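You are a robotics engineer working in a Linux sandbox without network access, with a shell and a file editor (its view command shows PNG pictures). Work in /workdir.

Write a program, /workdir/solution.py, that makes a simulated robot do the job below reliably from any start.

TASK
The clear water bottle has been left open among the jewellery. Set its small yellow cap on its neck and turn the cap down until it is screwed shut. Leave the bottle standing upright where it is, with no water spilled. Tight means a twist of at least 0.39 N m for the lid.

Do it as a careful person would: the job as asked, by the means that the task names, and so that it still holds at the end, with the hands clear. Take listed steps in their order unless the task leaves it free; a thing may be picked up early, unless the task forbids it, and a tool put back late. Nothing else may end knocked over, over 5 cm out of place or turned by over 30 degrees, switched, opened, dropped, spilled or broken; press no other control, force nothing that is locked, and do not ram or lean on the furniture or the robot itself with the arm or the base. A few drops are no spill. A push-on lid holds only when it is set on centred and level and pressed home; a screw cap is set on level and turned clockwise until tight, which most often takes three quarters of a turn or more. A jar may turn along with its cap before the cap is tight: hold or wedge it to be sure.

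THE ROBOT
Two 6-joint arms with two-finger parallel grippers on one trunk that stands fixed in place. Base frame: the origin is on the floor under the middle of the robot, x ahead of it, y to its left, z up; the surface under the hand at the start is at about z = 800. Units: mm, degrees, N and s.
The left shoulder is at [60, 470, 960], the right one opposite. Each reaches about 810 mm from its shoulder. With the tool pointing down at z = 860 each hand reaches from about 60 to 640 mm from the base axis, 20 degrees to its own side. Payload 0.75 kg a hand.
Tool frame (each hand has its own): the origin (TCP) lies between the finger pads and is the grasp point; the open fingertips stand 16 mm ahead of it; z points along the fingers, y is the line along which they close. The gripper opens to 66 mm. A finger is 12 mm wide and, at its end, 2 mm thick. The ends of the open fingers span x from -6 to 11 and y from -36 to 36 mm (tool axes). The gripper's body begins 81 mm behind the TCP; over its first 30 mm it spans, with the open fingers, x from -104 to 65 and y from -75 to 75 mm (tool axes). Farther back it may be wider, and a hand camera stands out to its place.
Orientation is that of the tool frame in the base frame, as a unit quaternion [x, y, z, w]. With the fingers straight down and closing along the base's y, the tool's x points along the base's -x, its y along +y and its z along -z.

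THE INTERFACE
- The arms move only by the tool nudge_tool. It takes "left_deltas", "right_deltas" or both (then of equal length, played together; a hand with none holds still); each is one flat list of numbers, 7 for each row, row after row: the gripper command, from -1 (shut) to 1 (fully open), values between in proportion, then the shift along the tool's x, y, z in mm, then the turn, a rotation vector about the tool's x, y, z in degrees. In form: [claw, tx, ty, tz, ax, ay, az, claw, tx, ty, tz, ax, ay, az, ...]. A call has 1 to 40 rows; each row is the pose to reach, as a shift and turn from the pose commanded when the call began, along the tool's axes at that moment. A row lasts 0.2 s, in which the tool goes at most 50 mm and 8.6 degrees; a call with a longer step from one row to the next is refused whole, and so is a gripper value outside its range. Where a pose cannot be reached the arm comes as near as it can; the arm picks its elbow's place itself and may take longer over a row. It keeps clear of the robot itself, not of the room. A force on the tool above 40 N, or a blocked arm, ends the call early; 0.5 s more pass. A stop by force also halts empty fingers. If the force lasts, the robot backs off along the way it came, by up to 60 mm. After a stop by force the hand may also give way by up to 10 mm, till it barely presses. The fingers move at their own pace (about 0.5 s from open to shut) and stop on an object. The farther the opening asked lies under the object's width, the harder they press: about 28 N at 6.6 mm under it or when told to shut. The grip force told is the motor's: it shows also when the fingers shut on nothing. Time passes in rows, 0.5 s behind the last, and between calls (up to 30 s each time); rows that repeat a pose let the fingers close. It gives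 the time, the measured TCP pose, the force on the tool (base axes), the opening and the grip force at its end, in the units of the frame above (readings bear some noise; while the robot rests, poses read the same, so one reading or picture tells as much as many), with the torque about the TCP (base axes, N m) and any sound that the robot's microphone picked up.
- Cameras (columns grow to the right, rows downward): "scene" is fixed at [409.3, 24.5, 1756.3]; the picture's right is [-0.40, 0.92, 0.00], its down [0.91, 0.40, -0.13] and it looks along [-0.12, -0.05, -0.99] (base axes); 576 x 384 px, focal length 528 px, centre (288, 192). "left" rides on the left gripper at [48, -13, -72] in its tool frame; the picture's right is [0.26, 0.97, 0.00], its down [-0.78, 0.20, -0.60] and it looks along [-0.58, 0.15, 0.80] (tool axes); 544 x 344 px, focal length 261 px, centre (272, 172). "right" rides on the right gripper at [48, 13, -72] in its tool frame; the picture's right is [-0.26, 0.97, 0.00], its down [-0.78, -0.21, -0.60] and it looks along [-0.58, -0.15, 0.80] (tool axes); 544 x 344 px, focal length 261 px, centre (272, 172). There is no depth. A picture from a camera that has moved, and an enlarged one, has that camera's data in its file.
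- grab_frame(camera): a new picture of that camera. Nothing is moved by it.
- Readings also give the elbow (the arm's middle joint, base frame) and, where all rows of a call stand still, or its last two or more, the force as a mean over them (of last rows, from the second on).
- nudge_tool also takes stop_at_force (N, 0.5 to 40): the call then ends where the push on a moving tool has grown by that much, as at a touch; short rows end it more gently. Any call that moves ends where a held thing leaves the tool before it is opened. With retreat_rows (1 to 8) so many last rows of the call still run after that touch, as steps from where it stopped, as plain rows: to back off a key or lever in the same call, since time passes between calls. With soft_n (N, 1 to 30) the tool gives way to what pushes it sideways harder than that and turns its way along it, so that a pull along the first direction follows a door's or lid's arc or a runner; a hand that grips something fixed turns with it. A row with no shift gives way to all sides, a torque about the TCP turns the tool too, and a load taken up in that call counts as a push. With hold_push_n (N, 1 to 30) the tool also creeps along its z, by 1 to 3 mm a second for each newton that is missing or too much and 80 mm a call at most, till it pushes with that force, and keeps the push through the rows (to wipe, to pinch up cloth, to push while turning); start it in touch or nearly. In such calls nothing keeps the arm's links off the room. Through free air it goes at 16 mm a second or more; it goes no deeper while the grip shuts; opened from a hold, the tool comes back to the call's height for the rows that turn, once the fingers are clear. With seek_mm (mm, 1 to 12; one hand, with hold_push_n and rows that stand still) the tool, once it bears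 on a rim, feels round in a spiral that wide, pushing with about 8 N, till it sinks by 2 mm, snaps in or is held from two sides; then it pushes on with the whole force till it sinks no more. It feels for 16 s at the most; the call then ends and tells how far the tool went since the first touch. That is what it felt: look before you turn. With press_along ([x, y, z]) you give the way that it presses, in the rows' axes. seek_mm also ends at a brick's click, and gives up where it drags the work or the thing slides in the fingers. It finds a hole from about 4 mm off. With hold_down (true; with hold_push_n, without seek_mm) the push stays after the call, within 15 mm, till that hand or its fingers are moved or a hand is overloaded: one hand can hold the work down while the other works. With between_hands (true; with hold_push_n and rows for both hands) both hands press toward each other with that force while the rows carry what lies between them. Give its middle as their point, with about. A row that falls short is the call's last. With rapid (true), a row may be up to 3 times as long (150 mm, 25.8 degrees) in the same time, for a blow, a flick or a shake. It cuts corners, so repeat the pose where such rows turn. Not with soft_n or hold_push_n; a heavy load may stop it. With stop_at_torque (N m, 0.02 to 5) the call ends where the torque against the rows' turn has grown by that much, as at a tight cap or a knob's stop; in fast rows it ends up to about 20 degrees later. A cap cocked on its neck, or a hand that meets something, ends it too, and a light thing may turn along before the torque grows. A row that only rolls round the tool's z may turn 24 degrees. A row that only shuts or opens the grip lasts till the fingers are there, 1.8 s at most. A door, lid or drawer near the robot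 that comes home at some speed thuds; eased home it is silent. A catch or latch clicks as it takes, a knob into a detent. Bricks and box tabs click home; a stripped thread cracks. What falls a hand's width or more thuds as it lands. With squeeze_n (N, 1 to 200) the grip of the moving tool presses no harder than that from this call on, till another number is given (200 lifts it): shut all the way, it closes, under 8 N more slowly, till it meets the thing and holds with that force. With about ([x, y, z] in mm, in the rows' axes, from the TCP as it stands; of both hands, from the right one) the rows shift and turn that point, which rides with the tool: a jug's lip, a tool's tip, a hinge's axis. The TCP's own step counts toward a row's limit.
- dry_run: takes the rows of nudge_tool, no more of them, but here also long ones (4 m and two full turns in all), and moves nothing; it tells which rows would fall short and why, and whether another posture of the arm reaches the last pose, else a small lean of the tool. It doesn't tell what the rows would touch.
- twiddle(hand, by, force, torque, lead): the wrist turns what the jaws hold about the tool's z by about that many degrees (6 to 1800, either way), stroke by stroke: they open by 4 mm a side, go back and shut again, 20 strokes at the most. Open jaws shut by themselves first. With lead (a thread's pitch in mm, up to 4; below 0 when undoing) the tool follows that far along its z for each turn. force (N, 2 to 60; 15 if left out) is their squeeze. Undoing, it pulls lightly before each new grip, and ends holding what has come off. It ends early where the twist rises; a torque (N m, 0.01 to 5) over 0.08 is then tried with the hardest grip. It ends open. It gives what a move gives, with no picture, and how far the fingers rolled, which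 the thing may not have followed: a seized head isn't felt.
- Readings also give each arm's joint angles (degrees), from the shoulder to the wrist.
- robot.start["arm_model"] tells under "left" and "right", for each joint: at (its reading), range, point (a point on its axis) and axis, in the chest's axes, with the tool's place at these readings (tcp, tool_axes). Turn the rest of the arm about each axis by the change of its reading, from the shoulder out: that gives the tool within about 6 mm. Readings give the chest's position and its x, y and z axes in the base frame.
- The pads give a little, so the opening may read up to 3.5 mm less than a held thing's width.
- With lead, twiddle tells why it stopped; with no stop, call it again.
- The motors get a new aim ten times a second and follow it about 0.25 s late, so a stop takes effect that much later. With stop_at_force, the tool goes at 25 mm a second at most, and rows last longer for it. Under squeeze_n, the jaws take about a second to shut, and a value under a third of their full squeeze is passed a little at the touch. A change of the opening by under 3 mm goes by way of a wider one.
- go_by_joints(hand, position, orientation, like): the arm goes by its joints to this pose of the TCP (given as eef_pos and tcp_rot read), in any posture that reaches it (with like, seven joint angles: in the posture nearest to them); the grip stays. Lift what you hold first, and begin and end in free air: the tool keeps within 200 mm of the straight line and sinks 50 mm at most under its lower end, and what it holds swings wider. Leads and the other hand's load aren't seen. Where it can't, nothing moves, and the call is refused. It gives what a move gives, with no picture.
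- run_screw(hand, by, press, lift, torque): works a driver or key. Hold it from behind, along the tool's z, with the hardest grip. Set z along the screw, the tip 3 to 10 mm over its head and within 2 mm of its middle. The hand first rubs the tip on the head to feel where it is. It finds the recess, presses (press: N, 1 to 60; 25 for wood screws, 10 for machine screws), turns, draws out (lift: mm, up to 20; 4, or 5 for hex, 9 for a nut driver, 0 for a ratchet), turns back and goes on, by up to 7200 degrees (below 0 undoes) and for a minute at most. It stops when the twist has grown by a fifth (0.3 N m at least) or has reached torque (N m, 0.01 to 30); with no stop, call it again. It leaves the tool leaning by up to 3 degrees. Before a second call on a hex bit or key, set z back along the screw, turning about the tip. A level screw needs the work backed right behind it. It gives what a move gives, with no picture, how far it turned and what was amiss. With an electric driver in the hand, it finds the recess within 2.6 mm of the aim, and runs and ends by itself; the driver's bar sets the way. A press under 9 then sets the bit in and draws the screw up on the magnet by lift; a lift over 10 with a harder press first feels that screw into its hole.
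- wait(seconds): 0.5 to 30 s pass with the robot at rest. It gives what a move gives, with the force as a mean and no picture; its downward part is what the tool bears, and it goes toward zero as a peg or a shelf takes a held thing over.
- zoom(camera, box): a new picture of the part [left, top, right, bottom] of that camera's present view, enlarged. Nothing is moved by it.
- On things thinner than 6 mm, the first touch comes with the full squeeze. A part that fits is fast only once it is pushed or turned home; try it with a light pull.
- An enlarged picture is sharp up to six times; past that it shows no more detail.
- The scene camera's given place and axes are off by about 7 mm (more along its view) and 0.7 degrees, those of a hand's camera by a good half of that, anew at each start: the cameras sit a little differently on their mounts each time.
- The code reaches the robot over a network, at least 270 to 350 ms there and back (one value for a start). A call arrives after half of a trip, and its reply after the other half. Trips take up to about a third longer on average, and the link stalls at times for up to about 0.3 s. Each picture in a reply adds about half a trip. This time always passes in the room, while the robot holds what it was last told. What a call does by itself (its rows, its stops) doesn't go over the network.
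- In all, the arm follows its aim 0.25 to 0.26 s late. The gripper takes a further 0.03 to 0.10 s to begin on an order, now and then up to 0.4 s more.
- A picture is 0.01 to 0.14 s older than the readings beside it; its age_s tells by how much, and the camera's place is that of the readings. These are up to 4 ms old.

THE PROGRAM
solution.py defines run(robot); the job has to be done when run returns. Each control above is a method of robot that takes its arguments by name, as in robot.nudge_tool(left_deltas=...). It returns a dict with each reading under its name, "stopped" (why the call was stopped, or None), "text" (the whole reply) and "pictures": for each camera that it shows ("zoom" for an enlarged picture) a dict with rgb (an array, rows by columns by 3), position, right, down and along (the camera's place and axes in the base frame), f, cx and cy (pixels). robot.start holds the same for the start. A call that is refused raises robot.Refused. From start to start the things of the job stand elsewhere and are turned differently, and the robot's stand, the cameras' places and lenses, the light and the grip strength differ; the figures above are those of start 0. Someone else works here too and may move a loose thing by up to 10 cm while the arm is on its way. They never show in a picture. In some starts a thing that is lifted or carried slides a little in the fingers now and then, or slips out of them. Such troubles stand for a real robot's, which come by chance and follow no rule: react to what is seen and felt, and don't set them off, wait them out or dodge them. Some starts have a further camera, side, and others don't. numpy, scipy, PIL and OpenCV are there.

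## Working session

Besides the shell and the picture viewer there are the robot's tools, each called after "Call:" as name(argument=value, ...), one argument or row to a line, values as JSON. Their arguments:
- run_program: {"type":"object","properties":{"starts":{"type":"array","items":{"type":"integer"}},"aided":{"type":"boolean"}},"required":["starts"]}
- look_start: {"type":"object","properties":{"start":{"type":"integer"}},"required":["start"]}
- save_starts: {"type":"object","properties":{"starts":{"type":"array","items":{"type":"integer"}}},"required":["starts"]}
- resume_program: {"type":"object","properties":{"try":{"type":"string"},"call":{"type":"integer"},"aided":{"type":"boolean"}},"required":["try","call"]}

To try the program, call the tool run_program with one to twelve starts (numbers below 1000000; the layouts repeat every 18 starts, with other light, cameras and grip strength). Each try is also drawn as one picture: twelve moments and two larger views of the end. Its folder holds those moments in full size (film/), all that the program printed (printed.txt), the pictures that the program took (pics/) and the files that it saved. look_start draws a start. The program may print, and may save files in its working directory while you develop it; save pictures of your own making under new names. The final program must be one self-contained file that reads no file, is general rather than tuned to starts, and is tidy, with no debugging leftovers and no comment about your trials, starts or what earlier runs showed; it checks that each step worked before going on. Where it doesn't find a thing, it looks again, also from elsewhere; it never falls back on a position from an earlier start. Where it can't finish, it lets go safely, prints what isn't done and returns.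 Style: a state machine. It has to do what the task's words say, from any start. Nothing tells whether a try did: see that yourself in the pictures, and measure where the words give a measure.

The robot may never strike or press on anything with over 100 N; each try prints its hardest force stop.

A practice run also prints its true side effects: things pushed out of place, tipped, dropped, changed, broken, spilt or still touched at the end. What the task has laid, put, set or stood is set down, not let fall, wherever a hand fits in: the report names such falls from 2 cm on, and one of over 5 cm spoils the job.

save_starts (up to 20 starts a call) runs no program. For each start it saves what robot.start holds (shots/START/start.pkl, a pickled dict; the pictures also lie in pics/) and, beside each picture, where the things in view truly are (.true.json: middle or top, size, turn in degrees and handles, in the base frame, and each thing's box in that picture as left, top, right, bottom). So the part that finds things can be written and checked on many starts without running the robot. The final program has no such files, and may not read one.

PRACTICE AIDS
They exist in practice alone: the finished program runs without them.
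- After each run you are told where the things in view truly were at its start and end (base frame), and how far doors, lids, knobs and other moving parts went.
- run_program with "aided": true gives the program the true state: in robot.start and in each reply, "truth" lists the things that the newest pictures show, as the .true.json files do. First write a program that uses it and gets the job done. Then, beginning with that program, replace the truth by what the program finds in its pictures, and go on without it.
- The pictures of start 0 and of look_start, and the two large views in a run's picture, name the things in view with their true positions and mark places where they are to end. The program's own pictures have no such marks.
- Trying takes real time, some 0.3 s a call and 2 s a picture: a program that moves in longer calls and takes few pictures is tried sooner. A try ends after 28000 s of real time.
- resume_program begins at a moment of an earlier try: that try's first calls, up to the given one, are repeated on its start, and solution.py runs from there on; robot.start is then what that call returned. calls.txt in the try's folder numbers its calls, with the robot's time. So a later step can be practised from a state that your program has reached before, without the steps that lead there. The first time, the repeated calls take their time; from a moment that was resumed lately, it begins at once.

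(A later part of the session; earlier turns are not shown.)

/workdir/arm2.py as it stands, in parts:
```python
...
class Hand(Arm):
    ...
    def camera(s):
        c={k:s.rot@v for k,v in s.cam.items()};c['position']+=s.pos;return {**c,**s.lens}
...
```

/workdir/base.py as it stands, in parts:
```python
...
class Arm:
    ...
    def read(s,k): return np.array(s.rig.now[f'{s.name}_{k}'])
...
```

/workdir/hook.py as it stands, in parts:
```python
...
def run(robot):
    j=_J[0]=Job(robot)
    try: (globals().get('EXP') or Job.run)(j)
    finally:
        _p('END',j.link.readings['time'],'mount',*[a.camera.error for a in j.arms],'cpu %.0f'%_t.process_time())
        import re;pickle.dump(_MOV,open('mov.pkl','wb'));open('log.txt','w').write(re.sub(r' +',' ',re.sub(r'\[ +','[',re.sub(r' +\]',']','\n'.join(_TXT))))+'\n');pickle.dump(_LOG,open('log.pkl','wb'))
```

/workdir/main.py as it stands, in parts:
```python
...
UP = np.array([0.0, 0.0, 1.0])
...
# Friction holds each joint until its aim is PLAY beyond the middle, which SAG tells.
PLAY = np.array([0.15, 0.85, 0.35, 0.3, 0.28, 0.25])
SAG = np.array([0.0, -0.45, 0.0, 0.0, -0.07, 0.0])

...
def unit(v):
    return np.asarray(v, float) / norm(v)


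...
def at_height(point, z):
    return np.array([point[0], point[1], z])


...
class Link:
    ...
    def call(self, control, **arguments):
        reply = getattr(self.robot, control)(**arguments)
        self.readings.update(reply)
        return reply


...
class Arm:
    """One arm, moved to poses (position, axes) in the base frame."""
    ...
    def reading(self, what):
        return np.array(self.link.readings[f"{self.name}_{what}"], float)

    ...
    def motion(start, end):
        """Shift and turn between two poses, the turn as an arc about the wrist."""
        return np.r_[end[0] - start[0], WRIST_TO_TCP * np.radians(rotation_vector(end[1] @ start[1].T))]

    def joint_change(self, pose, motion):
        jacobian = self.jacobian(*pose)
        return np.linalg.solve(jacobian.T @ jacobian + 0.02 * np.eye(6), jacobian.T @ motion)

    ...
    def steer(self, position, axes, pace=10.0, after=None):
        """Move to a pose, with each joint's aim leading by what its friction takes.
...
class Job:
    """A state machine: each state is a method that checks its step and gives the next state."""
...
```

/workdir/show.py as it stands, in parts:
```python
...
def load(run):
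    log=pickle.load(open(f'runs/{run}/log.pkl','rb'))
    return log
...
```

View /tmp/m.png

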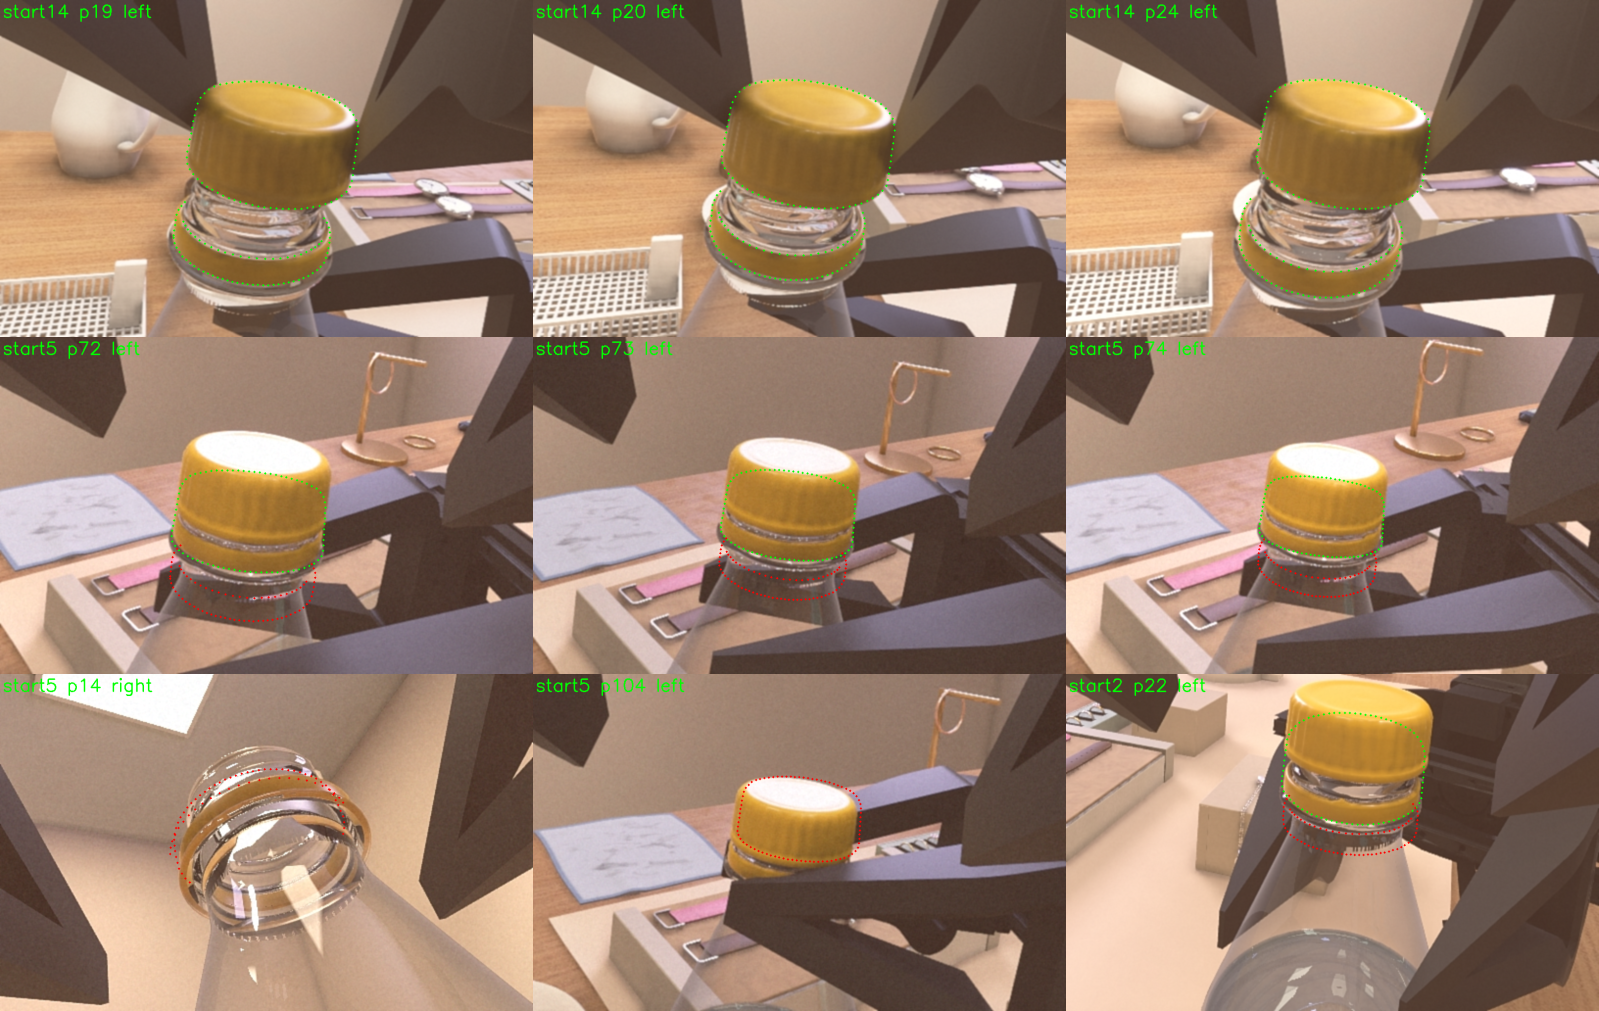

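```bash
cd /workdir && cat > a1.py <<'E'
import pickle,glob,sys
from main import *
import matplotlib; matplotlib.use('Agg')
import matplotlib.pyplot as plt
E
python a1.py 2>&1 | tail -1; cat > a1.py <<'E'
import pickle,glob,sys
from main import *
np.set_printoptions(precision=2,suppress=True,linewidth=200)
def mk(name):
    a=Arm.__new__(Arm);a.shoulder=np.array([60,470 if name=='left' else -470,960.]);return a
for d in sorted(glob.glob(f'runs/{sys.argv[1]}_*')):
    M=pickle.load(open(d+'/mov.pkl','rb'))
    cap=[m for m in M if m['after']]
    arm=cap[0]['arm'] if cap else 'left'
    R=[]
    for m in M:
        if m['arm']!=arm or m['after'] or m['pose'][0][2]<1000: continue
        a=mk(arm)
        moved=a.joint_change(m['pose'],a.motion(m['before'][0],m['pose']))
        lead=a.joint_change(m['pose'],a.motion(m['pose'],m['command']))
        R.append((moved,lead))
    mv,ld=(np.array(x) for x in zip(*R))
    print(d,arm,len(R))
    for j in range(6):
        t=''
        for lo,hi in((-99,-3),(-3,-1),(-1,-.3),(-.3,-.08),(.08,.3),(.3,1),(1,3),(3,99)):
            k=(mv[:,j]>lo)&(mv[:,j]<=hi)
            t+=f"{np.median(ld[k,j]):6.2f}±{np.std(ld[k,j]):.2f}({k.sum():2d})" if k.sum() else ' '*15
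        print(' j',j,t)
E
python a1.py 014
cat > a2.py <<'E'
import pickle,glob,sys
from main import *
np.set_printoptions(precision=1,suppress=True,linewidth=200)
for d in sorted(glob.glob('runs/01[34]_*')):
    log=pickle.load(open(d+'/log.pkl','rb'));E=[];C=[]
    for i,e in enumerate(log):
        F={f[0][:4]:f[4] for f in e['finds'] if f[4]}
        if len(F)<2: continue
        T={t['name']:t for t in e['truth'] or []}
        c,r=F['cap_'],F['ring'];ax=unit(c[1]+r[1])
        h=(c[0]-r[0])@ax
        v=r[0]-e['pic']['position'];v=unit(v-ax*(v@ax));l=np.cross(ax,v)
        if h>17 and h<32 and 'lid' in T and 'water bottle' in T:
            t=np.array(T['lid']['centre'])-T['water bottle']['centre'];v0=unit(at_height(v,0))
            E.append([(c[0]-r[0])@v-t@v0,(c[0]-r[0])@l-t@np.cross(UP,v0)])
        elif 8<h<16: C.append([(c[0]-r[0])@v,(c[0]-r[0])@l,np.degrees((c[1]-r[1])@v),np.degrees((c[1]-r[1])@l)])
    if E: print(d,len(E),np.mean(E,0),np.std(E,0),'capped',len(C),*((np.median(C,0),np.std(C,0)) if C else ()))
E
python a2.py
```

```text
ModuleNotFoundError: No module named 'matplotlib'
runs/014_start12 right 30
 j 0  -0.05±0.07( 5) -0.09±0.00( 1)                                0.09±0.07( 2)  0.14±0.17( 4)  0.15±0.06( 5)  0.19±0.07( 5)
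 j 1  -2.13±0.33( 4) -2.08±0.21( 2) -1.97±0.33( 3)                 0.28±0.04( 2)  0.36±0.79( 5)  0.26±0.11( 4)  0.51±0.14( 6)
 j 2  -0.77±0.25( 8) -0.35±0.14( 3)  0.55±0.64( 2) -0.39±0.00( 1)  0.66±0.54( 2)                 0.73±0.34( 7)  0.81±0.07( 2)
 j 3  -0.13±0.10( 5)                -0.20±0.22( 4) -0.12±0.00( 1)  0.04±0.40( 2)  0.03±0.15( 7)  0.34±0.15( 3)  0.24±0.26( 6)
 j 4  -0.77±0.11( 2) -0.49±0.23( 6) -0.56±0.05( 2)  0.27±0.00( 1)  0.11±0.00( 1)  0.08±0.15( 5)  0.01±0.19( 3)  0.39±0.26( 8)
 j 5  -0.25±0.16( 6) -0.04±0.30( 3) -0.24±0.29( 2) -0.09±0.52( 2)  0.09±0.09( 3)  0.09±0.07( 3)  0.33±0.15( 5)  0.18±0.10( 5)
runs/014_start14 left 47
 j 0  -0.33±0.11(10)                -0.28±0.14( 6) -0.17±0.10(11)  0.04±0.06( 2)  0.02±0.13( 5)                -0.16±0.28(10)
 j 1  -0.97±0.18(10) -0.70±0.00( 1) -1.28±0.14( 4) -1.45±0.04( 3)  0.48±0.00( 1)  0.69±1.00(10)  0.74±1.11( 3)  0.82±0.93(11)
 j 2  -0.67±0.42(23) -0.97±0.35( 3) -0.65±0.00( 1) -0.10±0.00( 1)                 0.08±0.08( 3)  0.30±0.17( 5)  0.30±0.34(11)
 j 3   0.64±0.67(15)  0.22±0.26(13)                 0.44±0.07( 2)                 0.93±0.00( 1)  0.18±0.51( 3)  0.61±0.24(13)
 j 4  -0.59±0.43(10) -0.29±0.15( 4) -0.13±0.34( 2)                                              -0.00±0.02( 2)  0.03±0.37(28)
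 j 5  -0.29±0.34(13) -0.14±0.50( 3) -0.38±0.00( 1)                               -0.32±0.00( 1) -0.14±0.38(14) -0.45±0.69(13)
runs/014_start2 left 49
 j 0   0.08±0.03( 6)  0.13±0.09( 2)  0.14±0.07( 7)  0.13±0.07( 5)  0.39±0.09( 6)  0.52±0.12( 4)  0.43±0.09( 5)  0.42±0.13( 8)
 j 1  -2.42±0.23( 9) -2.73±0.12( 4) -2.58±0.13( 2) -2.77±1.03( 7) -1.46±0.00( 1) -0.92±0.70( 2) -0.40±0.09( 5) -0.26±0.28(15)
 j 2  -1.48±0.34(14) -1.23±0.35( 6) -0.84±0.00( 1)  0.35±0.00( 1)  0.12±0.50( 2)  0.40±0.00( 1)  0.26±0.24(10)  0.32±0.31(10)
 j 3  -1.39±0.21(10) -1.37±0.21( 2) -1.51±0.37( 8)                -1.19±0.19( 4) -0.94±0.34( 9) -1.03±0.19( 6) -0.95±0.29(10)
 j 4  -0.41±0.00( 1) -0.30±0.32(11) -0.32±0.22(13) -0.86±0.00( 1)                -0.06±0.00( 1) -0.02±0.12( 5)  0.36±0.33(15)
 j 5   0.14±0.24( 8)  0.42±0.39( 8)  0.11±0.20( 7)  0.22±0.28( 4)  0.35±0.01( 2)  0.62±0.07( 2)  1.04±0.37( 5)  0.57±0.25(13)
runs/014_start5 left 103
 j 0  -0.07±0.06(13) -0.07±0.31( 4) -0.05±0.15(10)  0.00±0.06(12)  0.30±0.12(11)  0.30±0.12(14)  0.34±0.12(20)  0.39±0.12( 3)
 j 1  -2.84±0.26(23) -2.91±0.38(12) -3.15±0.21(14) -2.54±0.45( 2) -2.68±0.87( 7) -0.33±0.97( 9) -1.53±1.12( 2) -0.30±0.46(32)
 j 2  -1.00±0.47(34)  0.48±0.76( 5) -0.87±0.44( 2) -0.18±0.61( 3)  0.27±0.29( 3)  0.55±0.64( 9)  0.60±0.47(15)  0.66±0.49(31)
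 j 3  -0.96±0.19(17) -1.21±0.21(15) -1.08±0.36(14) -1.38±0.22( 3) -0.55±0.34( 7) -0.53±0.26(15) -0.63±0.23(12) -0.36±0.32(17)
 j 4  -0.79±0.39(18) -0.56±0.36(22) -0.68±0.21( 9) -0.92±0.14( 2) -0.04±0.21( 2)  0.10±0.41( 8) -0.22±0.40( 5)  0.27±0.32(34)
 j 5  -0.31±0.27(14) -0.23±0.34(14) -0.28±0.40(13) -0.01±0.30( 6)  0.31±0.14( 3)  0.22±0.29(10)  0.62±0.31(14)  0.27±0.27(28)
runs/014_start7 right 27
 j 0  -0.03±0.08( 4)  0.14±0.00( 1)                -0.09±0.13( 4)  0.30±0.11( 4)  0.42±0.02( 2)  0.32±0.10( 7)  0.33±0.00( 1)
 j 1  -1.64±0.27( 3) -1.52±0.22( 2)                 0.48±0.00( 1)  0.17±0.09( 3)  0.18±0.14( 3)  0.37±0.00( 1)  0.53±0.37( 9)
 j 2  -0.76±0.66( 9) -0.58±0.35( 2) -0.35±0.14( 2) -1.26±0.00( 1)  1.44±0.00( 1)  0.75±0.26( 3)  0.51±0.47( 8)               
 j 3  -0.76±0.21( 3) -0.25±0.00( 1) -0.58±0.13( 5) -0.43±0.00( 1)  0.16±0.01( 2) -0.12±0.16( 6) -0.42±0.00( 1)  0.06±0.10( 6)
 j 4                 -0.60±0.26( 7) -0.43±0.24( 4)                -0.07±0.74( 2) -0.09±0.00( 1)  0.19±0.41( 4)  0.20±0.29( 6)
 j 5  -0.07±0.31( 6) -0.18±0.15( 4) -0.20±0.28( 3)                 0.38±0.41( 2)  0.13±0.22( 2)  0.44±0.31( 5)  0.54±0.39( 3)
runs/014_start9 left 60
 j 0  -0.19±0.12( 9) -0.23±0.07( 4) -0.05±0.15( 5) -0.02±0.17( 9)  0.23±0.12( 7)  0.17±0.13( 5) -0.09±0.21( 3)  0.23±0.13(10)
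 j 1  -2.31±0.36( 6) -2.01±0.30( 4) -2.67±0.24( 8) -2.13±0.83( 6) -1.71±0.96( 4) -0.03±0.83( 4)  0.52±0.51( 6)  0.58±0.59(17)
 j 2  -0.78±0.62(14)  0.11±0.56( 7) -0.08±0.35( 5)  0.32±0.49( 2)  0.44±0.00( 1)  1.12±0.41( 5)  0.90±0.50( 9)  0.82±0.26( 9)
 j 3   0.15±0.17(11) -0.07±0.25( 2)  0.33±0.20( 6)  0.07±0.07( 4)  0.19±0.00( 1)  0.50±0.24(15)  0.65±0.17( 6)  0.58±0.22(12)
 j 4  -0.62±0.00( 1) -0.31±0.26( 9) -0.47±0.22( 9) -0.72±0.15( 3) -0.30±0.27( 4)  0.03±0.16( 6)  0.14±0.16(10)  0.38±0.38(13)
 j 5  -0.33±0.24(11) -0.19±0.31( 8) -0.16±0.31( 9) -0.14±0.18( 3)  0.22±0.47( 4)  0.14±0.23( 6)  0.02±0.22( 5)  0.11±0.33(13)
runs/013_start0 4 [ 2.4 -1.2] [0.1 0.2] capped 11 [ 1.   0.1 -0.6  0.2] [0.9 0.2 1.2 0.5]
runs/013_start1 1 [ 1.1 -0.1] [0. 0.] capped 14 [ 0.6  0.2 -1.3  0.5] [0.9 0.2 1.4 0.5]
runs/013_start11 1 [2.2 0.4] [0. 0.] capped 15 [-1.4  0.2 -2.5  0.2] [1.8 0.2 1.5 0.6]
runs/013_start13 2 [4.  0.3] [0.  0.5] capped 8 [ 0.4  0.2 -0.9 -0.5] [0.8 0.3 1.2 0.9]
runs/013_start28 4 [1.4 1.4] [0.6 0.4] capped 13 [ 1.2  0.2 -0.8  0.4] [0.7 0.2 1.2 0.5]
runs/013_start6 4 [-0.7  0.4] [0.5 0.3] capped 17 [-0.4  0.1 -0.6  0.9] [1.2 0.2 1.2 0.8]
runs/014_start12 2 [-6.4  1.3] [5.6 0.3] capped 6 [-1.5  0.2  0.4 -0.2] [1.9 0.3 1.2 0.6]
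runs/014_start14 13 [1.1 0.2] [0.6 0.3] capped 0
runs/014_start2 6 [0.4 0.8] [0.6 0.2] capped 12 [-1.  -0.1 -1.6  0.1] [1.7 0.2 0.7 1. ]
runs/014_start5 6 [-4.1  0.9] [3.5 0.8] capped 21 [ 1.2 -0.1 -2.3  0.1] [0.7 0.2 1.1 0.9]
runs/014_start7 2 [ 0.2 -1.8] [0.1 0.2] capped 8 [-0.2  0.  -1.1 -0. ] [1.3 0.3 1.  0.4]
runs/014_start9 5 [3.8 1.2] [0.5 0.5] capped 13 [-0.7 -0.1  0.4  0.1] [1.5 0.5 2.5 0.7]
```

```bash
cd /workdir && sed -n '46,52p' runs/014_start14/calls.txt | cut -c1-150; python - <<'E'
h=open('hook.py').read()
h=h.replace("    j=_J[0]=Job(robot)\n","""    if 'left' not in robot.start.get('pictures',{}) or 'scene' not in robot.start['pictures'] or 'arm_model' not in robot.start:
        P={}
        for c in('scene','side','left','right'):
            try:P.update(robot.grab_frame(camera=c)['pictures'])
            except Exception:pass
        robot.start.update(robot.wait(seconds=0.5));robot.start['pictures']=P
        robot.start.setdefault('arm_model',{'left':{'point':[0,[60,470,0]]},'right':{'point':[0,[60,-470,0]]}})
    j=_J[0]=Job(robot)
    for a in j.arms:
        if a.reading('grip_force')>5:a.claw=-1
""")
open('hook.py','w').write(h)
s=open('main.py').read()
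s=s.replace("PLAY = np.array([0.15, 0.85, 0.35, 0.3, 0.28, 0.25])","PLAY = np.array([0.16, 1.05, 0.65, 0.22, 0.33, 0.22])").replace("SAG = np.array([0.0, -0.45, 0.0, 0.0, -0.07, 0.0])","SAG = np.array([0.0, -0.7, 0.0, 0.0, -0.2, 0.0])")
open('main.py','w').write(s)
E
cat > x1.py <<'E'
def EXP(j):
    a=j.arms[0];a.camera.error=np.array([-8.3,-2.1,1.1])
    a.command=(a.position-[1.7,0.7,-13],a.axes)
    p0,ax=a.pose
    for off,w,n in(((0,0),5,6),((-2,1),6,6),((5,-2),6,6),((2,3),6,3),((1,-4),8,3)):
        a.steer(p0+[*off,8],ax);a.steer(p0+[*off,-1],ax)
        r=j.link.call('nudge_tool',left_deltas=[-1,0,0,0,0,0,0]*10,hold_push_n=n,seek_mm=w,press_along=(a.command[1].T@-UP).tolist())
        j.link.call('grab_frame',camera='left')
        a.steer(a.position+[0,0,12],ax)
E
cat main.py hook.py x1.py > solution.py
```

```text
46 68.7 s nudge_tool
47 69.1 s zoom
48 70.7 s nudge_tool
49 71.1 s zoom
50 73.6 s nudge_tool
51 74.1 s zoom
52 75.9 s nudge_tool
```

Call:
resume_program(
  try="014_start14",
  call=48,
  aided=true,
)

```text
start 14: the program crashed; ended at 164 s after 30 calls; force stops 0; side effects: water bottle is still touched; water bottle/cap is still touched; picture: runs/015_start14/film.png
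truly, at the start (base frame, mm): water bottle middle [513.0, 181.0, 906.0], turned 2.0 degrees; lid middle [370.0, -80.0, 806.0], turned -90.0 degrees; green ring dish middle [550.0, 290.0, 809.0], turned -90.0 degrees; rose gold butterfly bracelet chain middle [596.0, -143.0, 844.0]
truly, at the end (base frame, mm): water bottle middle [507.0, 184.0, 907.0], turned 5.0 degrees; lid middle [544.0, 155.0, 988.0], turned -83.0 degrees; white ring dish middle [810.0, 110.0, 809.0], turned -90.0 degrees; bracelet display block middle [618.0, -182.0, 827.0], turned -90.0 degrees; brown watch middle [808.0, -126.0, 837.0], turned -90.0 degrees; grey watch tray middle [813.0, -126.0, 818.0], turned -90.0 degrees
truly, parts that move: cleaner start key slides from 0 (shut) to 2 (open) mm: -0 at the start, -0 to -0 on the way, -0 at the end; cleaner lid turns from 0 (shut) to 105 (open) degrees: -0 at the start, -0 to -0 on the way, -0 at the end
Traceback (most recent call last):
  File "solution.py", line 1128, in run
    try: (globals().get('EXP') or Job.run)(j)
         ~~~~~~~~~~~~~~~~~~~~~~~~~~~~~~~~~^^^
  File "solution.py", line 1140, in EXP
    a.steer(a.position+[0,0,12],ax)
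    ~~~~~~~^^^^^^^^^^^^^^^^^^^^^^^^
  File "solution.py", line 1091, in _s
    _st(self,position,axes,pace,after)
    ~~~^^^^^^^^^^^^^^^^^^^^^^^^^^^^^^^
  File "solution.py", line 558, in steer
    self.go(goal[0] + offset[:3], rotation(np.degrees(offset[3:] / WRIST_TO_TCP)) @ axes, pace, not after)
    ~~~~~~~^^^^^^^^^^^^^^^^^^^^^^^^^^^^^^^^^^^^^^^^^^^^^^^^^^^^^^^^^^^^^^^^^^^^^^^^^^^^^^^^^^^^^^^^^^^^^^^
  File "solution.py", line 539, in go
    self.play([(origin + (position - origin) * share, rotation(turn * share) @ frame)
    ~~~~~~~~~^^^^^^^^^^^^^^^^^^^^^^^^^^^^^^^^^^^^^^^^^^^^^^^^^^^^^^^^^^^^^^^^^^^^^^^^
  File "solution.py", line 532, in play
    self.check(self.link.call("nudge_tool", **{f"{self.name}_deltas": [float(x) for x in rows]}))
    ~~~~~~~~~~^^^^^^^^^^^^^^^^^^^^^^^^^^^^^^^^^^^^^^^^^^^^^^^^^^^^^^^^^^^^^^^^^^^^^^^^^^^^^^^^^^^
  File "solution.py", line 523, in check
    raise Stopped(f"the {self.name} hand fell short of its goal")
<run_path>.Stopped: the left hand fell short of its goal
```

```bash
cd /workdir && sed -n 1,480p main.py
```

```text
"""Screw the yellow cap onto the open water bottle, which stays where it stands.

The arm nearer to the bottle (the capper) takes the cap with its hand leaning, sets it on the
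neck and turns it in strokes about the bottle's axis.  The other arm (the holder) holds the
bottle by its shoulder.  The arms' readings are off by more than the cap's play, so each hand
is steered by what its own camera sees.  Units: mm, degrees, N, N m.
"""
from collections import Counter, namedtuple

import cv2
import numpy as np
from scipy.ndimage import map_coordinates
from scipy.optimize import least_squares
from scipy.spatial.transform import Rotation

UP = np.array([0.0, 0.0, 1.0])

# The things.  A profile lists (radius, height over the middle).
TABLE = 800.0
WORK_AREA = np.array([(200.0, -520.0), (800.0, 520.0)])
CAP_PROFILE = np.array([(15.5, -6.5), (16.0, -5.9), (16.0, -5.2), (15.5, 3.9), (15.05, 5.2),
                        (14.35, 6.05), (13.1, 6.5)])
RING_PROFILE = np.array([(15.35, -2.0), (15.35, 1.3), (14.8, 2.0)])  # yellow band on the neck
RING_BORE = 14.25
FLANGE_RADIUS = 16.4
CAP_Z = TABLE + 6.5
RING_Z = TABLE + 199.5
BOTTLE_HEIGHTS = TABLE + np.array([135.0, 190.0, 235.0, 300.0])
BOTTLE_RADII = np.array([32.0, 17.0, 17.0, -60.0])

# Heights of the cap's middle over the ring's.
ON_RIM = 20.5
ON_THREAD = 16.0
SCREWED_HOME = 12.5

# The arms and hands.  Points are in the tool's frame.
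UPPER_ARM, FOREARM, WRIST_TO_TCP = 306.0, 300.0, 200.0
FULL_REACH = 604.0          # from the shoulder to the wrist
EASY_REACH = 588.0
LEAN = 45.0
TRAVEL_Z = 1085.0
MEETING_PLACE = np.array([300.0, 0.0, 1130.0])
PICK_POINT = np.array([4.8, 0.0, 11.2])
TURN_POINT = np.array([5.5, 0.0, 9.8])
HOLD_BELOW_RING = 35.0
HANDS_APART = 80.0          # least angle between the two hands round the bottle
HAND_BOXES = [((-8, 12), 40, (-20, 16)), ((-20, 30), 62, (-81, -20)), ((-35, 65), 75, (-115, -72)),
              ((-135, -35), 28, (-135, -78)), ((-45, 45), 45, (-240, -115))]
# Friction holds each joint until its aim is PLAY beyond the middle, which SAG tells.
PLAY = np.array([0.16, 1.05, 0.65, 0.22, 0.33, 0.22])
SAG = np.array([0.0, -0.7, 0.0, 0.0, -0.2, 0.0])

TIGHT = 0.39
TWIST_AIM = 0.56
TWIST_RISING = 0.28


# ---------------------------------------------------------------- geometry

def norm(v):
    return float(np.linalg.norm(v))


def unit(v):
    return np.asarray(v, float) / norm(v)


def rotation(vector):
    return Rotation.from_rotvec(vector, degrees=True).as_matrix()


def rotation_vector(matrix):
    return Rotation.from_matrix(matrix).as_rotvec(degrees=True)


def angle_between(a, b):
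    return float(np.degrees(np.arctan2(norm(np.cross(a, b)), a @ b)))


def aligning(a, b):
    """The least rotation that takes direction a to direction b."""
    axis = np.cross(a, b)
    return rotation(axis / (norm(axis) + 1e-12) * angle_between(a, b))


def bearing(v):
    return float(np.degrees(np.arctan2(v[1], v[0])))


def ahead(heading):
    return rotation(UP * heading)[:, 0]


def attitude(heading, lean):
    """Tool axes with the fingers leaning from straight down toward a heading, closing level."""
    return rotation(UP * heading) @ rotation([0, 180 - lean, 0])


def at_height(point, z):
    return np.array([point[0], point[1], z])


def frame_about(axis, toward):
    x = unit(toward - axis * (toward @ axis))
    return np.c_[x, np.cross(axis, x), axis]


def circle(radius, z, degrees):
    a = np.radians(degrees)
    return np.c_[radius * np.cos(a), radius * np.sin(a), np.full(len(a), z)]


def lattice(*ticks):
    return np.stack(np.meshgrid(*ticks), -1).reshape(-1, len(ticks))


def normals_of(tangents):
    return np.c_[tangents[:, 1], -tangents[:, 0]] / np.linalg.norm(tangents, axis=1)[:, None]


def bottle_clearance(position, axes, bottle):
    """The level gap between a hand at this pose and the bottle."""
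    hull = np.concatenate([lattice(np.linspace(*x, 5), np.linspace(-y, y, 7), np.linspace(*z, 4))
                           for x, y, z in HAND_BOXES]) @ axes.T + position
    radii = np.interp(hull[:, 2], BOTTLE_HEIGHTS, BOTTLE_RADII)
    return float(np.min(np.linalg.norm(hull[:, :2] - bottle[:2], axis=1) - radii))


# ---------------------------------------------------------------- seeing

Sighting = namedtuple("Sighting", "centre axis contrast fit")


class View:
    """A picture with its camera."""

    def __init__(self, picture, shift=0.0):
        self.rgb = np.asarray(picture["rgb"], np.float32)
        self.position = np.asarray(picture["position"], float) + shift
        self.axes = np.c_[picture["right"], picture["down"], picture["along"]]
        self.f = float(picture["f"])
        self.middle = np.array([picture["cx"], picture["cy"]], float)
        self.size = np.array(self.rgb.shape[1::-1])

    def project(self, points):
        local = (points - self.position) @ self.axes
        return self.middle + self.f * local[..., :2] / np.maximum(local[..., 2:], 1.0)

    def ray(self, pixel):
        return unit(self.axes @ np.r_[(pixel - self.middle) / self.f, 1.0])

    def scale(self, point):
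        """Pixels to the millimetre at a point."""
        return self.f / max((point - self.position) @ self.axes[:, 2], 10.0)

    def yellowness(self, blur):
        rgb = cv2.GaussianBlur(self.rgb, (0, 0), max(blur, 0.6))
        return 3 * (rgb[..., 1] - rgb[..., 2]) / (rgb.sum(-1) + 30)

    def brightness(self, blur):
        return np.log(cv2.GaussianBlur(self.rgb.mean(-1), (0, 0), max(blur, 0.6)) + 5)


def sample(image, pixels):
    return map_coordinates(image, [pixels[..., 1] - 0.5, pixels[..., 0] - 0.5], order=1, cval=np.nan)


def step_between(image, inside, outside):
    return np.nan_to_num(sample(image, inside) - sample(image, outside))


def silhouette(view, profile, centre, frame, count=160):
    """Points (in the given frame) on a turned body's outline, and its normals in the picture."""
    surface = np.concatenate([circle(r, z, np.arange(0, 360, 3)) for r, z in profile])
    pixels = view.project(centre + surface @ frame.T)
    hull = cv2.convexHull(pixels.astype(np.float32), returnPoints=False).ravel()
    hull = np.r_[hull, hull[0]]
    sides = np.diff(pixels[hull], axis=0)
    length = np.r_[0, np.cumsum(np.linalg.norm(sides, axis=1))]
    marks = (np.arange(count) + 0.5) * length[-1] / count
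    points = np.stack([np.interp(marks, length, column) for column in surface[hull].T], -1)
    return points, normals_of(sides[np.searchsorted(length, marks) - 1])


def cap_outline(view, centre, axis):
    frame = frame_about(axis, view.position - centre)
    points, normals = silhouette(view, CAP_PROFILE, centre, frame)
    return points @ frame.T, normals


def ring_outline(view, centre, axis):
    """The edges of as much of the ring as the neck and its flange leave in sight."""
    frame = frame_about(axis, view.position - centre)
    points, normals = silhouette(view, RING_PROFILE, centre, frame)
    steepness = unit(view.position - centre) @ axis
    from_above = steepness > 0.9
    visible = from_above | (points[:, 0] > -4)
    radius, z = (RING_BORE, RING_PROFILE[-1, 1]) if steepness > 0 else (FLANGE_RADIUS, RING_PROFILE[0, 1])
    inner = circle(radius, z, np.linspace(-1, 1, 81) * 178 if from_above else np.linspace(-70, 70, 51))
    pixels = view.project(centre + inner @ frame.T)
    inward = normals_of(np.gradient(pixels, axis=0))
    inward *= np.sign(np.sum(inward * (view.project(centre + 2 * z * axis) - pixels)))
    return np.r_[points[visible], inner] @ frame.T, np.r_[normals[visible], inward]


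def match_outline(view, outline, guess, axis, slack):
    """Slide an outline round a guess; give its best yellow contrast and where that is."""
    scale, distance = view.scale(guess), norm(guess - view.position)
    yellow = view.yellowness(0.5 * scale)
    frame = frame_about(unit(guess - view.position), view.axes[:, 0])
    ticks = np.arange(-slack, slack + 0.1, 1.1)
    shifts = lattice(ticks, ticks) @ frame[:, :2].T
    best = (-np.inf, guess)
    for depth in np.linspace(-slack, slack, 2 * round(slack / distance / 0.05) + 3)[1:-1] * 1.2:
        centre = guess + depth * frame[:, 2]
        points, normals = (a[::3] for a in outline(view, centre, axis))
        pixels = view.project(centre + shifts[:, None] + points)
        steps = step_between(yellow, pixels - 0.8 * scale * normals, pixels + max(1.6 * scale, 1.8) * normals)
        scores = np.tanh(steps / 0.15).mean(1)
        if scores.max() > best[0]:
            best = (float(scores.max()), centre + shifts[scores.argmax()])
    return best


def fit_outline(view, outline, centre, axis):
    """Draw an outline onto the picture's edges; give centre, axis and the share that fits."""
    scale, expected_axis = view.scale(centre), axis
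    yellow, bright = view.yellowness(0.12 * scale), view.brightness(0.12 * scale)
    for span in (2.5, 2.0, 1.5, 1.2, 1.0, 0.8, 0.8):
        points, normals = outline(view, centre, axis)
        offsets = np.linspace(-1, 1, 61) * max(span * scale, 2.5)
        probes = view.project(centre + points)[:, None] + normals[:, None] * offsets[:, None]
        half = max(1.0, 0.2 * scale) * normals[:, None]
        steps = step_between(yellow, probes - half, probes + half)
        if outline is cap_outline and span < 1.3:
            # Glare whitens the cap's top, whose edge then shows in brightness alone.
            dimming = step_between(bright, probes - half, probes + half)
            steps += dimming * ((points @ axis > 5) & (dimming.max(1) > 0.08))[:, None]
        strength = steps.max(1)
        weights = np.clip(strength / (np.percentile(strength, 60) + 1e-6), 0, 1) * (strength > 0.03)
        edges = probes[np.arange(len(points)), steps.argmax(1)]
        tilts = frame_about(axis, view.axes @ [1.0, 0.3, 0.2])[:, :2]

        def misses(change):
            moved = centre + change[:3] + points @ rotation(tilts @ change[3:]).T
            return np.sum((view.project(moved) - edges) * normals, 1) / scale

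        def residuals(change):
            miss, soft = misses(change), 0.15 * span
            tilt = np.degrees(rotation(tilts @ change[3:]) @ axis - expected_axis)
            return np.r_[weights * np.sign(miss) * soft * np.sqrt(np.log1p((miss / soft) ** 2)),
                         0.02 * tilt, 0.002 * change[:3]]

        change = least_squares(residuals, np.zeros(5), method="lm", max_nfev=120).x
        fitting = (np.abs(misses(change)) < max(0.35, 1.2 / scale)) & (weights > 0.3)
        centre, axis = centre + change[:3], rotation(tilts @ change[3:]) @ axis
    return centre, axis, float(fitting.mean())


def find(view, outline, guess, slack, axis=UP):
    """The cap or the ring within slack of a guess, or None."""
    if view is None:
        return None
    contrast, centre = match_outline(view, outline, guess, axis, slack)
    if contrast < 0.22:
        return None
    centre, axis, fit = fit_outline(view, outline, centre, axis)
    near = norm(centre - guess) < 1.7 * slack + 0.05 * norm(guess - view.position)
    return Sighting(centre, axis, contrast, fit) if near and fit > 0.45 and contrast + fit > 0.85 else None


def find_loose_cap(view, guess, slack):
    """The cap within slack of a guess, whichever way up it lies, or None."""
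    sightings = [find(view, cap_outline, guess, slack, axis) for axis in (UP, -UP)]
    return max(filter(None, sightings), key=lambda cap: cap.contrast + cap.fit, default=None)


def likely_places(view, outline, z, count=4):
    """The places at height z in the work area that look most like an outline in a wide view."""
    yellow = view.yellowness(0.8)
    spots = cv2.GaussianBlur(cv2.morphologyEx(yellow, cv2.MORPH_TOPHAT, np.ones(
        (7, 7) if outline is ring_outline else (41, 41), np.uint8)) * np.clip(yellow, 0, None), (0, 0), 1.5)
    matches = []
    for _ in range(150):
        pixel = cv2.minMaxLoc(spots)[3]
        ray = view.ray(np.array(pixel) + 0.5)
        place = view.position + ray * (z - view.position[2]) / min(ray[2], -1e-3)
        cv2.circle(spots, pixel, max(5, int(14 * view.scale(place))), -1.0, -1)
        if np.all(place[:2] > WORK_AREA[0]) and np.all(place[:2] < WORK_AREA[1]):
            matches.append(match_outline(view, outline, place, UP, 19.0))
            if len(matches) == 16:
                break
    places = []
    for _, place in sorted(matches, key=lambda match: -match[0]):
        if all(norm(place - other) > 15 for other in places):
            places.append(place)
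    return places[:count]


def mount_error(view, position, axes, opening):
    """How far a hand's camera sits off its stated place (tool axes), told by the fingertips."""
    edge, onward, within = [], [], []
    for side in (-1, 1):
        near = np.array([7.5, side * opening / 2, 16.0])
        far, back = near - [10, 0, 0], near + [0, 2.2 * side, 0]
        for start, way in ((near, far - near), (far, [-3.3, 0, -25]), (back, [4.8, 7 * side, -20])):
            for share in np.linspace(0.15, 0.85, 10):
                edge.append(start + share * np.array(way))
                onward.append(edge[-1] + unit(way))
                within.append([2, side * (opening / 2 + 3), 6])
    edge, onward, within = (position + np.array(p) @ axes.T for p in (edge, onward, within))
    shift, score = np.zeros(3), 0.0
    for step, count, blur in ((2.0, 8, 3.0), (0.7, 4, 1.5), (0.2, 4, 0.8)):
        pixels = view.project(edge - shift)
        normals = normals_of(view.project(onward - shift) - pixels)
        normals *= 1.5 * blur * np.sign(np.sum(normals * (pixels - view.project(within - shift)), 1))[:, None]
        ticks = step * np.arange(-count, count + 1)
        shifts = shift + lattice(ticks, ticks, ticks)
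        pixels = view.project(edge - shifts[:, None])
        scores = np.tanh(step_between(view.brightness(blur), pixels + normals, pixels - normals) / 0.6).mean(1)
        shift, score = shifts[scores.argmax()], float(scores.max())
    return axes.T @ shift, score


# ---------------------------------------------------------------- the robot

class Stopped(Exception):
    """A move ended early."""


class GiveUp(Exception):
    """The job cannot be finished."""


class Link:
    """The robot with its newest readings."""

    def __init__(self, robot):
        self.robot = robot
        self.readings = dict(robot.start)

    def call(self, control, **arguments):
        reply = getattr(self.robot, control)(**arguments)
        self.readings.update(reply)
        return reply


class Camera:
    """A fixed camera."""

    aim_error = 0.012  # radians

    def __init__(self, link, name):
        self.link, self.name = link, name
        self.lens = View(link.robot.start["pictures"][name])

    def shift(self):
        return np.zeros(3)

    def placed(self):
        return self.lens

    def wide(self):
        return View(self.link.call("grab_frame", camera=self.name)["pictures"][self.name], self.shift())

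    def close_up(self, point, radius):
        """An enlarged picture round a point, or None where that is out of view."""
        lens = self.placed()
        pixel, half = lens.project(point), max(radius * lens.scale(point), 24) * np.array([1.3, 1.0])
        if np.any(pixel < 0) or np.any(pixel > lens.size):
            return None
        box = np.r_[np.maximum(pixel - half, 0), np.minimum(pixel + half, lens.size)]
        reply = self.link.call("zoom", camera=self.name, box=[int(edge) for edge in box])
        return View(reply["pictures"]["zoom"], self.shift())

    def see(self, outline, guess, slack, axis=UP):
        return find(self.close_up(guess, 20 + slack), outline, guess, slack, axis)

    def confirm(self, outline, guess, z, slack=12.0):
        """Where a thing near the guess is, if its size in the picture suits the height z."""
        seen = self.see(outline, guess, slack)
        if seen is None or seen.contrast + seen.fit < 1.05:
            return None
        origin = self.placed().position
        ray, by_size = unit(seen.centre - origin), norm(seen.centre - origin)
        slope = max(-ray[2], 0.05)
        by_height = (origin[2] - z) / slope
        errors = np.array([0.03 * by_size, (8 + self.aim_error * by_size) / slope])
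        if abs(by_size - by_height) > 2.5 * norm(errors):
            return None
        return at_height(origin + ray * np.average([by_size, by_height], weights=errors ** -2), z)

    def search(self, outline, z):
        """Where in the work area the cap or the ring is, or None."""
        for guess in likely_places(self.wide(), outline, z):
            place = self.confirm(outline, guess, z)
            if place is not None:
                return place
        return None


class HandCamera(Camera):
    """A camera on a hand.  It gives places as that arm's readings have them."""

    aim_error = 0.07

    def __init__(self, arm):
        super().__init__(arm.link, arm.name)
        self.arm = arm
        self.mount = arm.axes.T @ (self.lens.position - arm.position)
        self.mount_axes = arm.axes.T @ self.lens.axes
        self.error = np.zeros(3)

    def shift(self):
        return self.arm.axes @ self.error

    def placed(self):
        self.lens.position = self.arm.point(self.mount + self.error)
        self.lens.axes = self.arm.axes @ self.mount_axes
        return self.lens

    def calibrate(self):
        self.error = np.zeros(3)
        self.error, score = mount_error(self.wide(), self.arm.position, self.arm.axes, self.arm.opening)
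        return score > 0.25


class Arm:
    """One arm, moved to poses (position, axes) in the base frame."""

    def __init__(self, link, name):
        self.link, self.name = link, name
        self.side = 1 if name == "left" else -1
        shoulder = link.robot.start["arm_model"][name]["point"][1]
        self.shoulder = link.readings["chest position"] + np.array(link.readings["chest axes"]).T @ shoulder
        self.command = self.pose
        self.claw = 1.0
        self.sag = SAG
        self.easy_posture = None
        self.camera = HandCamera(self)

    def reading(self, what):
        return np.array(self.link.readings[f"{self.name}_{what}"], float)

    @property
    def position(self):
        return self.reading("eef_pos")

    @property
    def axes(self):
        return Rotation.from_quat(self.reading("tcp_rot")).as_matrix()

    @property
    def pose(self):
        return self.position, self.axes

    @property
    def opening(self):
        return float(self.reading("grip_width"))

    @property
    def heading(self):
        return bearing(np.cross(self.axes[:, 1], UP))

    @property
    def has_cap(self):
        return self.claw < 0 and 26 < self.opening < 35

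    def point(self, in_tool):
        return self.position + self.axes @ in_tool

    def distance_to(self, point):
        return norm((point - self.shoulder)[:2])

    def bearing_to(self, point):
        return bearing(point - self.shoulder)

    def stretch(self, position, axes):
        return norm(position - WRIST_TO_TCP * axes[:, 2] - self.shoulder)
```

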